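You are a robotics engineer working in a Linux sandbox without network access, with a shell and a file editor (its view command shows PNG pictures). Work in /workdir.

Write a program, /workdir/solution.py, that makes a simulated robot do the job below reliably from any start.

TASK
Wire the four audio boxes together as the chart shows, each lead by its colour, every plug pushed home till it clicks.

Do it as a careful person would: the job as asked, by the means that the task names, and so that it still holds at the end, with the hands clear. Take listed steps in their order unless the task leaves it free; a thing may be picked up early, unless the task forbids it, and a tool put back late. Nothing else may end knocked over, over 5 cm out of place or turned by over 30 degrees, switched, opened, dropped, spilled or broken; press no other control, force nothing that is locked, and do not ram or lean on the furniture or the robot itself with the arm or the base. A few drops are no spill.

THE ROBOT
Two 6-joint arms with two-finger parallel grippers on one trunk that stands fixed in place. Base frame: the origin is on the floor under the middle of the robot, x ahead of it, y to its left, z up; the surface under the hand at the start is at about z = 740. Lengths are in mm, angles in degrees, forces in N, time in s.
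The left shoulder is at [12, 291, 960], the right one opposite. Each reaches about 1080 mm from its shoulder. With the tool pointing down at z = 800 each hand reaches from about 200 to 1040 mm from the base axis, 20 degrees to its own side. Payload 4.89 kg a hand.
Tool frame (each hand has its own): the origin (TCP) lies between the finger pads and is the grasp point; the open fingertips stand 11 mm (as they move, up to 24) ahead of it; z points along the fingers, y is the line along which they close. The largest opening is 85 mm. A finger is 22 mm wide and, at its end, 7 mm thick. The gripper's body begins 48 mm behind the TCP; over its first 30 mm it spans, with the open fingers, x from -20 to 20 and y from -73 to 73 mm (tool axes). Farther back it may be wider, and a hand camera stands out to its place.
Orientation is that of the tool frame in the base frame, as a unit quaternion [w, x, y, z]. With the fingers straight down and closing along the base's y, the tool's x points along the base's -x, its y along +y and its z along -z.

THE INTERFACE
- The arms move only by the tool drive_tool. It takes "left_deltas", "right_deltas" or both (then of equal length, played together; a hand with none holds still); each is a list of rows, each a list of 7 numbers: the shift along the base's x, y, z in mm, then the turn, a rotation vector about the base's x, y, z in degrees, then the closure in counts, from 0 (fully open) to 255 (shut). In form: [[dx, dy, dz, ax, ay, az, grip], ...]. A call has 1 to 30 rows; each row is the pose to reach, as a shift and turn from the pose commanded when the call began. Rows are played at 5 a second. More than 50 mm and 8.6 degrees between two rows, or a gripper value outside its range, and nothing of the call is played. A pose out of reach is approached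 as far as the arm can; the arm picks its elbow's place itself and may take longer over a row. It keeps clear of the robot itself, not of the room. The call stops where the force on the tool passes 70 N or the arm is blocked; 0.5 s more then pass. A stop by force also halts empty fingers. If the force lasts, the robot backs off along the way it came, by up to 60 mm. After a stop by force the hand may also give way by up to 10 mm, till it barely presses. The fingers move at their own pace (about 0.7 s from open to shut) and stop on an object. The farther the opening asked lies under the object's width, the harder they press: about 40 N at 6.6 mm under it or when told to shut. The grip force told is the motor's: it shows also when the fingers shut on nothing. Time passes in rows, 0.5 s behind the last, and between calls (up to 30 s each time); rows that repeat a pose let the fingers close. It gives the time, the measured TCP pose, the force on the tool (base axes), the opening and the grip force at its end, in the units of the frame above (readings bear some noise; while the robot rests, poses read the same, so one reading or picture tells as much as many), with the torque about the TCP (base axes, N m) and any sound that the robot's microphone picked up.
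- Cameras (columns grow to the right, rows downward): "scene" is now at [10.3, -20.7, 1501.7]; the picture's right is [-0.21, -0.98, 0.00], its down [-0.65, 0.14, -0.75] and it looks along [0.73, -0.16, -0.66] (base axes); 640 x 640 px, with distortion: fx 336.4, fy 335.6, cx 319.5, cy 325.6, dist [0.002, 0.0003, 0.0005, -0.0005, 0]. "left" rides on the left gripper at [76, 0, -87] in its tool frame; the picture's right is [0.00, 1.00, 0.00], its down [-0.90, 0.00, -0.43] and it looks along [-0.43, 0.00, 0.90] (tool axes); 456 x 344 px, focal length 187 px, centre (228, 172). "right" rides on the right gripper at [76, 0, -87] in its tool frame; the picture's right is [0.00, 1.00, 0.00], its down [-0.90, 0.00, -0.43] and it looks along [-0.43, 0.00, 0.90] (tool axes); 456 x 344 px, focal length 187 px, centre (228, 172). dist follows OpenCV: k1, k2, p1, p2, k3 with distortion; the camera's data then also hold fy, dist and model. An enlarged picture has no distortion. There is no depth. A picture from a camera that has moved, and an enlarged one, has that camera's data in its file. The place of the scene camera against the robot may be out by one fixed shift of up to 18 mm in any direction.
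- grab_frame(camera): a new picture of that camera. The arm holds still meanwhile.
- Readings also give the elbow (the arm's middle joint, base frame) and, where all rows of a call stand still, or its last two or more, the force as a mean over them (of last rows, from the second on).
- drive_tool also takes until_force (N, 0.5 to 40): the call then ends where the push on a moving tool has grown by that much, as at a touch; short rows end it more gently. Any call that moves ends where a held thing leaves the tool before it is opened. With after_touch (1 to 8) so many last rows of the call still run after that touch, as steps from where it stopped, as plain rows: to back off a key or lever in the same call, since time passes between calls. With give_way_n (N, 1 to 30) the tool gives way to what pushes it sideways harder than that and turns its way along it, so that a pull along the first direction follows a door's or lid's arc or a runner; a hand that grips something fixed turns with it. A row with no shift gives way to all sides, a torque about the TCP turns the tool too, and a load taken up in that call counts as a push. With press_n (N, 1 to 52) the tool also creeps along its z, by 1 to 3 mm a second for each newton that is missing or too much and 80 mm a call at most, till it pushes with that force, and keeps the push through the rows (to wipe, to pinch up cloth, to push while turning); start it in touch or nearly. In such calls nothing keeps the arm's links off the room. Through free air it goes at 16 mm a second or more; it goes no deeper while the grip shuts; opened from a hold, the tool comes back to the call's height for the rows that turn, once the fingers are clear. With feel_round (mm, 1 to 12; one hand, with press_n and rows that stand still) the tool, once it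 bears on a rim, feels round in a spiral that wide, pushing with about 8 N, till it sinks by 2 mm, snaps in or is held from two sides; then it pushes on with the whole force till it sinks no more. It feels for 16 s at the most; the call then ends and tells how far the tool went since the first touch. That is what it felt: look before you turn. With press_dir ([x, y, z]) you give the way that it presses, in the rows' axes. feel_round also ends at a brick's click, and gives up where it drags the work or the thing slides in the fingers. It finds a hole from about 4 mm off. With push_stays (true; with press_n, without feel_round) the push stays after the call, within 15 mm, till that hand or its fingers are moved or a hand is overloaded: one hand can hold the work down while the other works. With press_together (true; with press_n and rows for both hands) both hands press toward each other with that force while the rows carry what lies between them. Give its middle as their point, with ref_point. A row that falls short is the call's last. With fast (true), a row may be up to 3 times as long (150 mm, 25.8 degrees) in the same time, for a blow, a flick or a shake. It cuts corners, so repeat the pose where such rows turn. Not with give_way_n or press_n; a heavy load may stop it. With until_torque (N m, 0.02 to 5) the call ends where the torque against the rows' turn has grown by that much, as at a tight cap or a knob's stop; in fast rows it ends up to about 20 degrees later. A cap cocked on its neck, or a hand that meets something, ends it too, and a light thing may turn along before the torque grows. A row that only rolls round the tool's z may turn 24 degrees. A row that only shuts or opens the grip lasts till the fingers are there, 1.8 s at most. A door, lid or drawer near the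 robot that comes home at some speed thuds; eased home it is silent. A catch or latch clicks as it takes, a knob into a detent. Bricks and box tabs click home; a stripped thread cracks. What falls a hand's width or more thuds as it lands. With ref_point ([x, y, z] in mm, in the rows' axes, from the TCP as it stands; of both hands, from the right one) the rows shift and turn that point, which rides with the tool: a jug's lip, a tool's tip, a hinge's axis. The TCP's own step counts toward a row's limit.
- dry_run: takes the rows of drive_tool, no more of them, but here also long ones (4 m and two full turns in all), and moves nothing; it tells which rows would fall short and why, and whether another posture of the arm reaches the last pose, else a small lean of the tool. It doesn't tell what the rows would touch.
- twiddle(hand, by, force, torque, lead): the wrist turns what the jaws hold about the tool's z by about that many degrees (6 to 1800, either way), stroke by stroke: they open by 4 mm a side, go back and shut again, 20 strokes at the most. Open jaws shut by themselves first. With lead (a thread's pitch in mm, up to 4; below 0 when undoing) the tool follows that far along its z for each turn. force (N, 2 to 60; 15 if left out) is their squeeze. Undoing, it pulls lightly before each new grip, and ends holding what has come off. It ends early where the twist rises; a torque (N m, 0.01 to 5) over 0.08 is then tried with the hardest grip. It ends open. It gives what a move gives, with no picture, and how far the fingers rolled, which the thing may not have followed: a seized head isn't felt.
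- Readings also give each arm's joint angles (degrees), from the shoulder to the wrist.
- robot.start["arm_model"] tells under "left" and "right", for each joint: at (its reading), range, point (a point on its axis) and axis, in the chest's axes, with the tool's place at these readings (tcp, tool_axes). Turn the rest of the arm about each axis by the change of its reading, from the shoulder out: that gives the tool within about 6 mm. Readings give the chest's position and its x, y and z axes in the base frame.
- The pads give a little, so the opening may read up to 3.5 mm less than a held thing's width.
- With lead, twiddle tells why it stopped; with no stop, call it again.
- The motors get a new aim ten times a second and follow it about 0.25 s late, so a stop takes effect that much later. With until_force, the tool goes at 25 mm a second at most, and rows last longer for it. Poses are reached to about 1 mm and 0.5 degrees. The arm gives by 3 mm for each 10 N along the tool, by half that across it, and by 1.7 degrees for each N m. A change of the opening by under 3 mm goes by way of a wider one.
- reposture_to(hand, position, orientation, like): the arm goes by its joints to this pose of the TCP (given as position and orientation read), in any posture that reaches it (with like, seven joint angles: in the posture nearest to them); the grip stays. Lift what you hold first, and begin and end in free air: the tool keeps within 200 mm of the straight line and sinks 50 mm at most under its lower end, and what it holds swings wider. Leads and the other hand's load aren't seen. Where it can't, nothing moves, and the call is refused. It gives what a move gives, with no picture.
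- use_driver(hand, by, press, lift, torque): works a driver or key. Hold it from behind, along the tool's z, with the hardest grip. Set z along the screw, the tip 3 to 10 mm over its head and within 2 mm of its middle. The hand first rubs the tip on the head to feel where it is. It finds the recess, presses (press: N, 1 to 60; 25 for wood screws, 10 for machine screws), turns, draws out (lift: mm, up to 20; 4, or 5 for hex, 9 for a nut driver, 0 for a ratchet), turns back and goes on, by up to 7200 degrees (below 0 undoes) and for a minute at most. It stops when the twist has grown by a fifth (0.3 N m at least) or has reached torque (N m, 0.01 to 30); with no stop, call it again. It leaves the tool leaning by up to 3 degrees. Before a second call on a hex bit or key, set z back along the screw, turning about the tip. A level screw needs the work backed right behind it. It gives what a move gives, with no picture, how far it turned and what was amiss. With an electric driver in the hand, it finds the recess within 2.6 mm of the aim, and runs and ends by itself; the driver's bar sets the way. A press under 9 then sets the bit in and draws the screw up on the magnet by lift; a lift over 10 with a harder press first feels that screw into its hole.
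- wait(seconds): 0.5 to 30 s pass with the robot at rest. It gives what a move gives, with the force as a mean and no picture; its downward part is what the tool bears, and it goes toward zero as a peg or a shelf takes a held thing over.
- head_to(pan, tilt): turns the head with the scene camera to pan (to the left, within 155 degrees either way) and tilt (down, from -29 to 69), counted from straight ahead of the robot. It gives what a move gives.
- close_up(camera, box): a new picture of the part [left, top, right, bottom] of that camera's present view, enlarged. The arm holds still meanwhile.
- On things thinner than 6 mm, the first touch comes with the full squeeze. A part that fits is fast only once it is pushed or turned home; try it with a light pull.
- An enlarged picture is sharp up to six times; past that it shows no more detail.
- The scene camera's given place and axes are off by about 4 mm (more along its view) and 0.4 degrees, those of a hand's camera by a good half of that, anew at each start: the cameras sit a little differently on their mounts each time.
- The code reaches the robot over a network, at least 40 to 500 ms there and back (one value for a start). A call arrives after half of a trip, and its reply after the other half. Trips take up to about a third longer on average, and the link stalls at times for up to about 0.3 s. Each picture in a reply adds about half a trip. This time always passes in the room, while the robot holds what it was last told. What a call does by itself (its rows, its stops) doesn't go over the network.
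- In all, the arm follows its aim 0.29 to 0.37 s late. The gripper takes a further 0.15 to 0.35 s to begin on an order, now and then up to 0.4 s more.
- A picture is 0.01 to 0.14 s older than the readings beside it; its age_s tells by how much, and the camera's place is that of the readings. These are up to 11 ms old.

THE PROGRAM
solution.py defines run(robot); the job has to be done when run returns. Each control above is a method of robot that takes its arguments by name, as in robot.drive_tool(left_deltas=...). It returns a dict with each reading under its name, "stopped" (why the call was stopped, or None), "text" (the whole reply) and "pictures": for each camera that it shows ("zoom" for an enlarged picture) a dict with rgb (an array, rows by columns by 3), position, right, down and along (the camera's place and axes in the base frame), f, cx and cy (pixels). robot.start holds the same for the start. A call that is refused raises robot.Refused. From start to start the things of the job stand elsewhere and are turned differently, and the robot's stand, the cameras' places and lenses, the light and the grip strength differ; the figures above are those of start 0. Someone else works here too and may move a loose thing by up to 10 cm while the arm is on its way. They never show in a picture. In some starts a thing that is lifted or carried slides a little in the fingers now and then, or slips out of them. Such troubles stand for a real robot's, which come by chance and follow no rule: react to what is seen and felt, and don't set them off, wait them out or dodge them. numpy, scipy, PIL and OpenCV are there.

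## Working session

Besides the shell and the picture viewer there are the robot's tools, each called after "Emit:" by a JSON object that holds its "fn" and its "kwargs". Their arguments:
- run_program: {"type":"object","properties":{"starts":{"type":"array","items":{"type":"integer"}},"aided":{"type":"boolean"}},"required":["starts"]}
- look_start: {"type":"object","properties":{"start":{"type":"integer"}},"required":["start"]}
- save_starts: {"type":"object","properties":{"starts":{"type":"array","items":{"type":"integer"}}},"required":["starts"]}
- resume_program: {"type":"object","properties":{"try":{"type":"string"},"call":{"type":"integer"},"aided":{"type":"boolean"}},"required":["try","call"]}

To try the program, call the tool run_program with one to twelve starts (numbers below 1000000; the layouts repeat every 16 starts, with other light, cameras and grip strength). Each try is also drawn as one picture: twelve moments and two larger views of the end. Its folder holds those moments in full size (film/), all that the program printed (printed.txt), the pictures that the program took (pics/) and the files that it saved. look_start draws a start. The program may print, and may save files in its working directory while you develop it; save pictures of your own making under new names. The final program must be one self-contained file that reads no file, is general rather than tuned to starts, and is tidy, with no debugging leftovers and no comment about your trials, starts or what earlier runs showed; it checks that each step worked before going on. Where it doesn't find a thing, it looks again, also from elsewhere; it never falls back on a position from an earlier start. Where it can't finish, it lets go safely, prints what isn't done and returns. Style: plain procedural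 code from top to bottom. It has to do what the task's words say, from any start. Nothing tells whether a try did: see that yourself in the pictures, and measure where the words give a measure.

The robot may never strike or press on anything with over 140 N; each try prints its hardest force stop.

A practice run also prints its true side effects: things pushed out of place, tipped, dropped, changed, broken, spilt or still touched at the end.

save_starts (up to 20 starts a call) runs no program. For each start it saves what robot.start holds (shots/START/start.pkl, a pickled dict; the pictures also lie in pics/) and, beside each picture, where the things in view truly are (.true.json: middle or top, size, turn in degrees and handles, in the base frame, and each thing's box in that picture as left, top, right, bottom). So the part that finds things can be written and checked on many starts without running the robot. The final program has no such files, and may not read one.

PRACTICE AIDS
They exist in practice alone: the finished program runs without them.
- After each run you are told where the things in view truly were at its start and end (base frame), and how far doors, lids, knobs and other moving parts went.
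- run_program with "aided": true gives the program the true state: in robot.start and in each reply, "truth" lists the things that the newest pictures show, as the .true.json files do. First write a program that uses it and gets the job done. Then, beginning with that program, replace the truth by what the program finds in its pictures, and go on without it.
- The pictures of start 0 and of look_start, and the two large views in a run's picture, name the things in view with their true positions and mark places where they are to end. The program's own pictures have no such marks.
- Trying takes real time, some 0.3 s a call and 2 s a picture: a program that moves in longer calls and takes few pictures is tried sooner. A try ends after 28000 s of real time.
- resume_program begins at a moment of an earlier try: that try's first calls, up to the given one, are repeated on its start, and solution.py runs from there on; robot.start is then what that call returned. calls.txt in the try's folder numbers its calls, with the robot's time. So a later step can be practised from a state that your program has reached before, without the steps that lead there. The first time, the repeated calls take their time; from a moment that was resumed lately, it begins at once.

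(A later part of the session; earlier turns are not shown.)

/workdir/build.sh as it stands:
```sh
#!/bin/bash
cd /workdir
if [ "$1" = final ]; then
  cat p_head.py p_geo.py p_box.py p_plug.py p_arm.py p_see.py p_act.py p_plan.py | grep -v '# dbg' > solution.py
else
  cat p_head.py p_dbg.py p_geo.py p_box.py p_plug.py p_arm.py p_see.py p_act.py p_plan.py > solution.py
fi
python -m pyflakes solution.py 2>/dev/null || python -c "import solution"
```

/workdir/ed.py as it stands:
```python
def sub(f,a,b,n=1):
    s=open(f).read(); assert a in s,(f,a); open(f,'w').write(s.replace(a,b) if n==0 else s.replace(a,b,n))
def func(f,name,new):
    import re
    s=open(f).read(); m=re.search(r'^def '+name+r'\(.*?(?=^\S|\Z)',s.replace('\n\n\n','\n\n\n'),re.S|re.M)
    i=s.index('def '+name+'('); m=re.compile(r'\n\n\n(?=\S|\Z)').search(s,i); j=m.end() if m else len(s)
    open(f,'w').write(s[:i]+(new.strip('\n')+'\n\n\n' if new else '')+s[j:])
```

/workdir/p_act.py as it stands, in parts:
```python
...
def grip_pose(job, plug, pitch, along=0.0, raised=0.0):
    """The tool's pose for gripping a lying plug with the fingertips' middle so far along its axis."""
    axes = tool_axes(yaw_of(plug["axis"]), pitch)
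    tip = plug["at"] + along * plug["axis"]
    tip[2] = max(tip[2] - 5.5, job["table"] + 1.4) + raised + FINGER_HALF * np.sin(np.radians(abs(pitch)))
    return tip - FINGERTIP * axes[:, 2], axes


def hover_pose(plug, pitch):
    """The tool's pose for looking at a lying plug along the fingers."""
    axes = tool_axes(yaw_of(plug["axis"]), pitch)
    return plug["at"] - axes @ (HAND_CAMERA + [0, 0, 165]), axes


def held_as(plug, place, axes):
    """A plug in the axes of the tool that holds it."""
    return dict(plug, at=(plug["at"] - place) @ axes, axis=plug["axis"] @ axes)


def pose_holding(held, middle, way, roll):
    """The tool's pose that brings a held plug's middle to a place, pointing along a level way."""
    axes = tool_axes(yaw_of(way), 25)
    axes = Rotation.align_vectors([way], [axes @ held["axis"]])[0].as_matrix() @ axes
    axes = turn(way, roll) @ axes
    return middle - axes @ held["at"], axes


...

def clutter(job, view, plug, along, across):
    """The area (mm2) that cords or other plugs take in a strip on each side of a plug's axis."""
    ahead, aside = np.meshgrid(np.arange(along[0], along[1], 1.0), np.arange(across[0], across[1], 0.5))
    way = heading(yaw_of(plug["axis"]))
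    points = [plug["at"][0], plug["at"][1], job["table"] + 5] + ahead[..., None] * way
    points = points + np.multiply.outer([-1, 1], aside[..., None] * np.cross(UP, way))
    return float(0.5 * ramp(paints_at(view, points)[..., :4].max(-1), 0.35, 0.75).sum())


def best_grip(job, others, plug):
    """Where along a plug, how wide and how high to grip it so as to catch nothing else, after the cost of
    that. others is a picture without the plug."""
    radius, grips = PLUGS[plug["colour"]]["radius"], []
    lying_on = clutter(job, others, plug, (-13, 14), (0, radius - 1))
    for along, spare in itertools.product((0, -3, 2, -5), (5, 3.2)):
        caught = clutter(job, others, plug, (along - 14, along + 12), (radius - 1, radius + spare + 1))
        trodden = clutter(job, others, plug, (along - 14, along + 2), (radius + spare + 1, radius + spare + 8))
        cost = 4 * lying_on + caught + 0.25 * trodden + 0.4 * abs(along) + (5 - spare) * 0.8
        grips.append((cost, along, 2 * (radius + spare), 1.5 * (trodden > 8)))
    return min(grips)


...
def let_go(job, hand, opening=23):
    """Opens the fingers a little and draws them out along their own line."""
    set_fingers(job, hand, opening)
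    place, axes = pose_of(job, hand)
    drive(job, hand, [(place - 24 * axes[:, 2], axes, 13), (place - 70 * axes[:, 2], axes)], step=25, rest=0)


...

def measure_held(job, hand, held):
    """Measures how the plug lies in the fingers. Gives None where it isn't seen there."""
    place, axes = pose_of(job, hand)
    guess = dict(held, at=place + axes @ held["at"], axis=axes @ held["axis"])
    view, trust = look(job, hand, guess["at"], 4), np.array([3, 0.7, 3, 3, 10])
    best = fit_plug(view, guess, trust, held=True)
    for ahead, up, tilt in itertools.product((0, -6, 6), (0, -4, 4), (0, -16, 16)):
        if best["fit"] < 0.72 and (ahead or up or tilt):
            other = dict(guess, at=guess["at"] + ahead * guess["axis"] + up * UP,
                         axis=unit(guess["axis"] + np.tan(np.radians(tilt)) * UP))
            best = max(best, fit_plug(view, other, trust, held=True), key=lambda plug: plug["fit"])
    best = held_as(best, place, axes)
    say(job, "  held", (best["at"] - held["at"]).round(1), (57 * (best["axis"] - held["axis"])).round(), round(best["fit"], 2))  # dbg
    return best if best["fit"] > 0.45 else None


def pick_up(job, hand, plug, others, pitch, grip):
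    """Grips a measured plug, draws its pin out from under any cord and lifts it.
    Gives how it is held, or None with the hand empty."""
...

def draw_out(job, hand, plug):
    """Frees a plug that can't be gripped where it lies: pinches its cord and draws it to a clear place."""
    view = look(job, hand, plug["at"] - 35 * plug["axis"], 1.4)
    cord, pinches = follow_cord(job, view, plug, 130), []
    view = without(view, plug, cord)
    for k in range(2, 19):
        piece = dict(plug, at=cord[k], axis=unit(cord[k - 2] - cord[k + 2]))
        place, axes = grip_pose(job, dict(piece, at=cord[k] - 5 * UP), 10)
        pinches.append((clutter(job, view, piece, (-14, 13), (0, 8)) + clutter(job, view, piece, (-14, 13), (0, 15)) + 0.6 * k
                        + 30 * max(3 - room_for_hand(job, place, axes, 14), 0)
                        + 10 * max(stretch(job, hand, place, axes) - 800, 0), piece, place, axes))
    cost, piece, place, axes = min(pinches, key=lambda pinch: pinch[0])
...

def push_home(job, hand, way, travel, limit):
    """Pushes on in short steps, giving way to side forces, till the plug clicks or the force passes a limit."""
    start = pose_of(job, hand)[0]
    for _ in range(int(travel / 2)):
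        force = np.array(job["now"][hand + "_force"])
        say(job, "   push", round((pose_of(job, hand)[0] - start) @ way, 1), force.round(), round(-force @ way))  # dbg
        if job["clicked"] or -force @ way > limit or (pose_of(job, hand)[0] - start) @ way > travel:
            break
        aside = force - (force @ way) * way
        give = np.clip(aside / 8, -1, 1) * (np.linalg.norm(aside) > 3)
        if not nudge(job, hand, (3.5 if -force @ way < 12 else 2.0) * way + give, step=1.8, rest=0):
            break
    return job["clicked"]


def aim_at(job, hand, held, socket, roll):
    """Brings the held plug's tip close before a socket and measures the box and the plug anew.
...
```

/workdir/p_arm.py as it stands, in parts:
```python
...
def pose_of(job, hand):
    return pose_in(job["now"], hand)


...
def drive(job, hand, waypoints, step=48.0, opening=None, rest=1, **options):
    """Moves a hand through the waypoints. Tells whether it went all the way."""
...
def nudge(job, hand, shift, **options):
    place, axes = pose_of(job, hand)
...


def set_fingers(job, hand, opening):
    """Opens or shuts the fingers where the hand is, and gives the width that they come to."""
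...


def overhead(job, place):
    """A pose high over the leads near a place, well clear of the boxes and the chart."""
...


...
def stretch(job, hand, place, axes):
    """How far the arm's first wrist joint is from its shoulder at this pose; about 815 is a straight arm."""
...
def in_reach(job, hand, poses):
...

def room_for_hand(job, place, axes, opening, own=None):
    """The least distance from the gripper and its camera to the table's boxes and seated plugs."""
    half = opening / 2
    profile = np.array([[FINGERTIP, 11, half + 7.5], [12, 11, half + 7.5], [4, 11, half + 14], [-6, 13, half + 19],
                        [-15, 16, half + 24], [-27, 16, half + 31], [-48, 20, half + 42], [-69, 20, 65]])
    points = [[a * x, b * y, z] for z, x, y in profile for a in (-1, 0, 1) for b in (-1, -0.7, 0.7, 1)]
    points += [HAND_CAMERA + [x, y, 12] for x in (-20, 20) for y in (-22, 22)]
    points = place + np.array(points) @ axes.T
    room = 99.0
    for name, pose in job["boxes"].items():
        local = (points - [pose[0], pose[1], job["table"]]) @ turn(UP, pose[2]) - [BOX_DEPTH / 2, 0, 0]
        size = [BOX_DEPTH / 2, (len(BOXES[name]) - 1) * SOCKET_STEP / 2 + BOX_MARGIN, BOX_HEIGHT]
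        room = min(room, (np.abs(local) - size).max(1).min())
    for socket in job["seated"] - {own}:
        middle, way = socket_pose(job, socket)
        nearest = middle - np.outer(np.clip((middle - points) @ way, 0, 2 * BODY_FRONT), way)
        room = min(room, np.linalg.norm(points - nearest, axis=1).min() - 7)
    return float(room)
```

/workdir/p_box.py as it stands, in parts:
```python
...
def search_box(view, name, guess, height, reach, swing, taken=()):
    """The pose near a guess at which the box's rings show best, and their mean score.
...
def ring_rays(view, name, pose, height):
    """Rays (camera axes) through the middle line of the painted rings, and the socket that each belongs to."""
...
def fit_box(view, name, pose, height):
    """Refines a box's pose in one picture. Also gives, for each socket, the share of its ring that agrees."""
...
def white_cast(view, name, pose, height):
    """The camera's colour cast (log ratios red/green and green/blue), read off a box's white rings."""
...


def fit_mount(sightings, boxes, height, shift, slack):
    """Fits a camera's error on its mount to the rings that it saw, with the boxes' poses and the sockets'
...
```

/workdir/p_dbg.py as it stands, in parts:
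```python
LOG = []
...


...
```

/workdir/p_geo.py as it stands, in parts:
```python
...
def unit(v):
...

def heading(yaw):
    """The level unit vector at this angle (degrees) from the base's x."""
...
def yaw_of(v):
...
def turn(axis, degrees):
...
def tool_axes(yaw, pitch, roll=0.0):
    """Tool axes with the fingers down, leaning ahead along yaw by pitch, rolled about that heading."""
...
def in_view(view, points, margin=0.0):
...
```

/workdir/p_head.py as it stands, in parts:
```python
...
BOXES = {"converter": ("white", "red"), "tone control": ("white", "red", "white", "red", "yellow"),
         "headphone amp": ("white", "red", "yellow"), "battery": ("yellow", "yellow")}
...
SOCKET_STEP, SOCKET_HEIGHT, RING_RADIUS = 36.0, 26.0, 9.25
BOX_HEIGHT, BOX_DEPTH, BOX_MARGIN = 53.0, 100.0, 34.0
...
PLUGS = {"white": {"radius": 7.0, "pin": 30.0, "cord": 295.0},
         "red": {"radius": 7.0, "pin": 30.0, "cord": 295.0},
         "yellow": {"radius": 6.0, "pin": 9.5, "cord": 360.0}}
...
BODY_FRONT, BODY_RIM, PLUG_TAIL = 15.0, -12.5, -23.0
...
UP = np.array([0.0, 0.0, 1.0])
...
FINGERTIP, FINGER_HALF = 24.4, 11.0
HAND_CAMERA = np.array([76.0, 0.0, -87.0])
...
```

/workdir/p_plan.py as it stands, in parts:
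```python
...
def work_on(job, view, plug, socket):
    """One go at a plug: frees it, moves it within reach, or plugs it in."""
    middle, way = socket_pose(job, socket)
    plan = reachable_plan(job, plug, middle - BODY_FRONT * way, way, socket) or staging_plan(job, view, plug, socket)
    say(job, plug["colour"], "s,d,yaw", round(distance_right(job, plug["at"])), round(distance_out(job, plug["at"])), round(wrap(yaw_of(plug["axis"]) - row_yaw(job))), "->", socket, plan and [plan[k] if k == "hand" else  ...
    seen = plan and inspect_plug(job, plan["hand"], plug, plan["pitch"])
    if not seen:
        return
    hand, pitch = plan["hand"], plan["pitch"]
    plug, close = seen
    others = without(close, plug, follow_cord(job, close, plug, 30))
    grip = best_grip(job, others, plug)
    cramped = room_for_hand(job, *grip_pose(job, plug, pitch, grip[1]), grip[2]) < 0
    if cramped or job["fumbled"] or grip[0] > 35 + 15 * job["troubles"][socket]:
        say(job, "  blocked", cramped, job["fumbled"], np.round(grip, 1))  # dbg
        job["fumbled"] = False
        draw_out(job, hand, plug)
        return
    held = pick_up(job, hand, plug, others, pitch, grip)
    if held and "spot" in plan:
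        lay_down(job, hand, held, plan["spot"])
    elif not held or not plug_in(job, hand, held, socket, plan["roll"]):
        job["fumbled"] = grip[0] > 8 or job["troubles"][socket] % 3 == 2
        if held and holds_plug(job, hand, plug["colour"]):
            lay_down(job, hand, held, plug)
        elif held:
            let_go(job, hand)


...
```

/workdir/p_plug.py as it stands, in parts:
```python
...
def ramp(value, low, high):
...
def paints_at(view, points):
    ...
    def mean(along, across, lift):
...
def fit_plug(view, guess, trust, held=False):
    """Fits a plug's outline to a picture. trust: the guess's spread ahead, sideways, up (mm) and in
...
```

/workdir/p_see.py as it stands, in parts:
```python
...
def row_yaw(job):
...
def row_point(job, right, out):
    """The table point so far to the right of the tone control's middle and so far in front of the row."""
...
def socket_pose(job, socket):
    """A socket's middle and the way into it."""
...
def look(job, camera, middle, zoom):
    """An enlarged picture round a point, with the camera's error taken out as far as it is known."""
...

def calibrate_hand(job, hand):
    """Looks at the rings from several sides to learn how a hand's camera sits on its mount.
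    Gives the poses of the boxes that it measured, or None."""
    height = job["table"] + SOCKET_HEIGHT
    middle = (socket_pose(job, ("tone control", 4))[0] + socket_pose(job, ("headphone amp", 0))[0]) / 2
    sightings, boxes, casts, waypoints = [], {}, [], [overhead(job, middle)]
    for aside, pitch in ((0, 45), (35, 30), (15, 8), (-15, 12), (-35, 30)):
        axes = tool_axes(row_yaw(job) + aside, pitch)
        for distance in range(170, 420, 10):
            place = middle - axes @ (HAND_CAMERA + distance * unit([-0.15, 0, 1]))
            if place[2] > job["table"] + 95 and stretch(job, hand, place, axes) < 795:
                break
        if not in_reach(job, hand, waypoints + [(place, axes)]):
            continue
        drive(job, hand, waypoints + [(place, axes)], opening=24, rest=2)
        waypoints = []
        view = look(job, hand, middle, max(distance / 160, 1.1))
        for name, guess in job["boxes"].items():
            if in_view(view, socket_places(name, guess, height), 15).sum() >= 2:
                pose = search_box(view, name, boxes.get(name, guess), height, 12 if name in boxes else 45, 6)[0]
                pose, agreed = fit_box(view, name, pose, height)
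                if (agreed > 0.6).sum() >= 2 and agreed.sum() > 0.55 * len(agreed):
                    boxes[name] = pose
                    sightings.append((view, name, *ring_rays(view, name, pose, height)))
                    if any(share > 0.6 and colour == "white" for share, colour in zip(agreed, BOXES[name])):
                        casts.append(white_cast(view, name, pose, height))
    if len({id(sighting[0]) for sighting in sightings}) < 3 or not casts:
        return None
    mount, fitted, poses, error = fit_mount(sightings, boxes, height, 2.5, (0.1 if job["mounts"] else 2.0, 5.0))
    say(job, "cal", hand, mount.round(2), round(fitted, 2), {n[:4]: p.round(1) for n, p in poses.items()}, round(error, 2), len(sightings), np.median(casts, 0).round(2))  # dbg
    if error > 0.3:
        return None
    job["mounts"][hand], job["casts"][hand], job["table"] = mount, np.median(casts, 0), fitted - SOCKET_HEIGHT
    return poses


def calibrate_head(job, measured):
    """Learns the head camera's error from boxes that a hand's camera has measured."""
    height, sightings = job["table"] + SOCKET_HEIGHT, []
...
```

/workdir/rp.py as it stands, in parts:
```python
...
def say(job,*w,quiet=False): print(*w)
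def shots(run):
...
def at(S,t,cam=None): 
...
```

```bash
cd /workdir && python - <<'E'
from ed import *
func('p_arm.py','room_for_hand','''
def room_for_hand(job, place, axes, opening, own=None):
    """The least distance from the gripper and its camera to the boxes and to the seated plugs with their tails."""
    half = opening / 2
    profile = np.array([[-69, 20, 65], [-48, 20, half + 42], [-27, 16, half + 31], [-15, 16, half + 24],
                        [-6, 13, half + 19], [4, 11, half + 14], [12, 11, half + 7.5], [FINGERTIP, 11, half + 7.5]])
    points = [[a * x, b * y, z] for z, x, y in profile for a in (-1, 1) for b in (-1, 0, 1)]
    points += [HAND_CAMERA + [x, y, 12] for x in (-20, 20) for y in (-22, 22)]
    points = place + np.array(points) @ axes.T
    room = 99.0
    for name, pose in job["boxes"].items():
        local = (points - [pose[0], pose[1], job["table"]]) @ turn(UP, pose[2]) - [BOX_DEPTH / 2, 0, 0]
        size = [BOX_DEPTH / 2, (len(BOXES[name]) - 1) * SOCKET_STEP / 2 + BOX_MARGIN, BOX_HEIGHT]
        room = min(room, (np.abs(local) - size).max(1).min())
    out = np.arange(0, 56, 3.0)
    for socket in job["seated"] - {own}:
        middle, way = socket_pose(job, socket)
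        x, y, z = ((middle - np.outer(out, way) - place) @ axes).T
        gaps = np.max([np.abs(x) - np.interp(z, profile[:, 0], profile[:, 1]), z - FINGERTIP,
                       np.abs(y) - np.interp(z, profile[:, 0], profile[:, 2])], axis=0)
        room = min(room, (gaps - np.interp(out, (28, 32, 38), (7, 4, 2.5))).min())
    return float(room)
''')
func('p_see.py','calibrate_hand','''
def calibrate_hand(job, hand):
    """Looks at the rings from several sides to learn how a hand's camera sits on its mount.
    Gives the poses of the boxes that it measured, or None."""
    height = job["table"] + SOCKET_HEIGHT
    middle = (socket_pose(job, ("tone control", 4))[0] + socket_pose(job, ("headphone amp", 0))[0]) / 2
    sightings, boxes, casts, sides, waypoints = [], {}, [], set(), [overhead(job, middle)]
    for aside, pitch, ahead in ((0, 45, 0.15), (30, 40, 0.3), (10, 22, 0.55), (-10, 58, 0.0), (-30, 40, 0.3)):
        axes = tool_axes(row_yaw(job) + aside, pitch)
        for distance in range(170, 320, 10):
            place = middle - axes @ (HAND_CAMERA + distance * unit([-ahead, 0, 1]))
            if place[2] > job["table"] + 95 and stretch(job, hand, place, axes) < 795:
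                break
        if not in_reach(job, hand, waypoints + [(place, axes)]):
            continue
        drive(job, hand, waypoints + [(place, axes)], opening=24, rest=2)
        waypoints = []
        for name in ("tone control", "headphone amp"):
            guess = boxes.get(name, job["boxes"][name])
            view = look(job, hand, 0.8 * np.r_[guess[:2], height] + 0.2 * middle, distance / 85)
            pose = search_box(view, name, guess, height, 12 if name in boxes else 45, 6)[0]
            pose, agreed = fit_box(view, name, pose, height)
            say(job, "  calview", aside, pitch, distance, name[:4], agreed.round(1))  # dbg
            if (agreed > 0.5).sum() >= 2 and agreed.mean() > 0.45:
                boxes[name] = pose
                sides.add(aside)
                sightings.append((view, name, *ring_rays(view, name, pose, height)))
                if any(share > 0.5 and colour == "white" for share, colour in zip(agreed, BOXES[name])):
                    casts.append(white_cast(view, name, pose, height))
    if len(sides) < 2 or not casts:
        return None
    mount, fitted, poses, error = fit_mount(sightings, boxes, height, 2.5, (0.1 if job["mounts"] else 2.0, 5.0))
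    say(job, "cal", hand, mount.round(2), round(fitted, 2), {n[:4]: p.round(1) for n, p in poses.items()}, round(error, 2), len(sightings), np.median(casts, 0).round(2))  # dbg
    if error > 0.3:
        return None
    job["mounts"][hand], job["casts"][hand], job["table"] = mount, np.median(casts, 0), fitted - SOCKET_HEIGHT
    return poses
''')
func('p_act.py','clutter','''
def clutter(job, view, plug, along, across):
    """The area (mm2) that cords or other plugs take, or that is not seen, in a strip on each side of a plug's axis."""
    ahead, aside = np.meshgrid(np.arange(along[0], along[1], 1.0), np.arange(across[0], across[1], 0.5))
    way = heading(yaw_of(plug["axis"]))
    points = [plug["at"][0], plug["at"][1], job["table"] + 5] + ahead[..., None] * way
    points = points + np.multiply.outer([-1, 1], aside[..., None] * np.cross(UP, way))
    taken = ramp(paints_at(view, points)[..., :4].max(-1), 0.35, 0.75)
    return float(0.5 * np.where(in_view(view, points), taken, 0.15).sum())
''')
func('p_act.py','best_grip','''
def best_grip(job, others, plug, pitch):
    """Where along a plug, how wide and how high to grip it so as to catch nothing else, after the cost of
    that. others is a picture without the plug."""
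    radius, grips = PLUGS[plug["colour"]]["radius"], []
    lying_on = clutter(job, others, plug, (-13, 14), (0, radius - 1))
    for along, spare in itertools.product((0, -3, 2, -5), (5, 3.2)):
        caught = clutter(job, others, plug, (along - 14, along + 12), (radius - 1, radius + spare + 1))
        trodden = clutter(job, others, plug, (along - 14, along + 2), (radius + spare + 1, radius + spare + 8))
        room = room_for_hand(job, *grip_pose(job, plug, pitch, along), 2 * (radius + spare))
        cost = 4 * lying_on + caught + 0.25 * trodden + 40 * max(-room, 0) + 0.4 * abs(along) + (5 - spare) * 0.8
        grips.append((cost, along, 2 * (radius + spare), 1.5 * (trodden > 8)))
    return min(grips)
''')
func('p_act.py','measure_held','''
def measure_held(job, hand, held):
    """Measures how the plug lies in the fingers now. Gives None where it isn't seen there."""
    place, axes = pose_of(job, hand)
    guess = dict(held, at=place + axes @ held["at"], axis=axes @ held["axis"])
    view, fits = look(job, hand, guess["at"], 4), []
    for ahead, up, tilt in itertools.product((0, -6, 6), (0, -4, 4), (0, -16, 16)):
        other = dict(guess, at=guess["at"] + ahead * guess["axis"] + up * UP,
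                     axis=unit(guess["axis"] + np.tan(np.radians(tilt)) * UP))
        plug = fit_plug(view, other, np.array([3, 0.7, 3, 3, 10]), held=True)
        moved = np.linalg.norm(plug["at"] - guess["at"]) + 20 * np.linalg.norm(plug["axis"] - guess["axis"])
        fits.append((plug["fit"] - 0.025 * moved, plug))
        if fits[-1][0] > 0.7:
            break
    best = held_as(max(fits, key=lambda fit: fit[0])[1], place, axes)
    say(job, "  held", (best["at"] - held["at"]).round(1), (57 * (best["axis"] - held["axis"])).round(), round(best["fit"], 2), len(fits))  # dbg
    return best if best["fit"] > 0.45 else None
''')
sub('p_act.py','''    view = look(job, hand, plug["at"] - 35 * plug["axis"], 1.4)
''','''    behind = dict(plug, at=plug["at"] - 55 * plug["axis"])
    drive(job, hand, [hover_pose(behind, pitch)], rest=2)
    view = look(job, hand, behind["at"] + 10 * plug["axis"], 1.3)
''')
sub('p_act.py','def draw_out(job, hand, plug):','def draw_out(job, hand, plug, pitch):')
sub('p_plan.py','''    grip = best_grip(job, others, plug)
    cramped = room_for_hand(job, *grip_pose(job, plug, pitch, grip[1]), grip[2]) < 0
    if cramped or job["fumbled"] or grip[0] > 35 + 15 * job["troubles"][socket]:
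        say(job, "  blocked", cramped, job["fumbled"], np.round(grip, 1))  # dbg
        job["fumbled"] = False
        draw_out(job, hand, plug)
''','''    grip = best_grip(job, others, plug, pitch)
    if job["fumbled"] or grip[0] > 35 + 15 * job["troubles"][socket]:
        say(job, "  blocked", job["fumbled"], np.round(grip, 1), round(room_for_hand(job, *grip_pose(job, plug, pitch, grip[1]), grip[2]), 1))  # dbg
        job["fumbled"] = False
        draw_out(job, hand, plug, max(pitch, 22))
''')
func('p_act.py','plug_in','''
def insert(job, hand, mouth, axes, way, pin):
    """Pushes the held plug in from the pose at which its tip meets the socket, feeling round for the hole
    where it is stopped. Tells whether it clicked."""
    drive(job, hand, [(mouth - 7 * way, axes)], step=5)
    job["clicked"] = False
    if drive(job, hand, [(mouth - 3 * way, axes), (mouth + 3 * way, axes, 1.6)], step=2.2, until_force=8) and pin > 15:
        nudge(job, hand, (pin - 12) * way, step=2.5, until_force=11)
    say(job, "  in", round((pose_of(job, hand)[0] - mouth) @ way, 1), job["now"][hand + "_force"])  # dbg
    if not push_home(job, hand, way, 17):
        nudge(job, hand, np.array(job["now"][hand + "_force"]) / 5, rest=0)
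        nudge(job, hand, np.zeros(3), press_n=15, feel_round=5, press_dir=way.tolist())
        say(job, "  felt", ((pose_of(job, hand)[0] - mouth) @ turn(UP, yaw_of(way))).round(1), job["clicked"], job["now"]["text"][:400])  # dbg
        push_home(job, hand, way, 25)
    return job["clicked"]


def plug_in(job, hand, gripped, socket, roll):
    """Puts the held plug into a socket till it clicks. Tells whether the plug was left in the socket."""
    pin = PLUGS[gripped["colour"]]["pin"]
    for _ in range(3):
        held = aim_at(job, hand, gripped, socket, roll)
        if held is None:
            return False
        middle, way = socket_pose(job, socket)
        mouth, axes = pose_holding(held, middle - (BODY_FRONT + pin) * way, way, roll)
        if not 4 < np.degrees(np.arcsin(axes[:, 2] @ way)) < 45:
            return False
        insert(job, hand, mouth, axes, way, pin)
        for regrip in (True, True, False):
            force = np.array(job["now"][hand + "_force"])
            say(job, "  home", job["clicked"], ((pose_of(job, hand)[0] - mouth) @ turn(UP, yaw_of(way)) - [pin, 0, 0]).round(1), round(-force @ way))  # dbg
            nudge(job, hand, force / 7, rest=0)
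            if job["clicked"]:
                job["seated"].add(socket)
            elif nudge(job, hand, -(pin + 12) * way, step=2.5, until_force=4):
                break
            if job["clicked"] or not regrip:
                let_go(job, hand)
                return True
            set_fingers(job, hand, 21)
            nudge(job, hand, -3 * way)
            set_fingers(job, hand, 0)
            push_home(job, hand, way, 25)
    return False
''')
func('p_act.py','push_home','''
def push_home(job, hand, way, limit):
    """Pushes on in short steps, giving way to side forces, till the plug clicks or the force passes a limit."""
    start = pose_of(job, hand)[0]
    for _ in range(25):
        force = np.array(job["now"][hand + "_force"])
        say(job, "   push", round((pose_of(job, hand)[0] - start) @ way, 1), force.round(), round(-force @ way))  # dbg
        if job["clicked"] or -force @ way > limit or (pose_of(job, hand)[0] - start) @ way > 45:
            break
        aside = force - (force @ way) * way
        give = np.clip(aside / 8, -1, 1) * (np.linalg.norm(aside) > 3)
        if not nudge(job, hand, (3.5 if -force @ way < 12 else 2.0) * way + give, step=1.8, rest=0):
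            break
    return job["clicked"]
''')
E
python - <<'E'
import os; os.chdir('/workdir')
exec(open('rp.py').read())
import re
# room at the grips that touched / did not
for run in ('010_start32','010_start37','010_start38'):
    S=shots(run); L=open('runs/'+run+'/log.txt').read().split('\n')
    for l in L:
        m=re.match(r" *(\d+) (white|red|yellow) s,d,yaw (\S+) (\S+) (\S+) .*\['(\w+)', (\d+)",l)
        if m: colour,s,d,yw,pitch=m[2],float(m[3]),float(m[4]),float(m[5]),int(m[7])
        m=re.match(r" *(\d+) +look \[(.*)\] z",l)
        if m: off=np.array(m[2].split(),float); job=at(S,int(m[1]),'hand')[0]['job']
        m=re.match(r" *(\d+) +grip \[(.*)\] short (\S+)",l)
        if m:
            g=np.array(m[2].split(),float)
            plug=dict(colour=colour,at=row_point(job,s,d)+UP*PLUGS[colour]['radius']+off*[1,1,0],axis=heading(row_yaw(job)+yw))
            r=room_for_hand(job,*grip_pose(job,plug,pitch,g[1]),g[2])
            if r<8 or float(m[3])>2.4: print(run[-2:],m[1],colour,d,round(r,1),'short',m[3])
E
```

```text
32 307 white 42.0 -5.9 short 10.4
32 330 white 41.0 -3.6 short 7.7
32 352 white 43.0 -4.4 short 2.8
32 971 white 105.0 7.8 short -0.1
37 218 red 74.0 3.6 short 0.8
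37 586 yellow 40.0 -9.6 short 9.6
37 607 yellow 42.0 -8.1 short 3.6
37 653 yellow 42.0 -7.9 short 8.3
37 703 yellow 42.0 -3.0 short 1.8
37 742 yellow 41.0 -6.3 short 6.4
38 332 white 40.0 -4.4 short 0.2
```

```bash
cd /workdir && sed -i 's/+ 40 \* max(-room, 0) +/+ 15 * max(-room, 0) +/' p_act.py && ./build.sh
```

```text
(no output)
```

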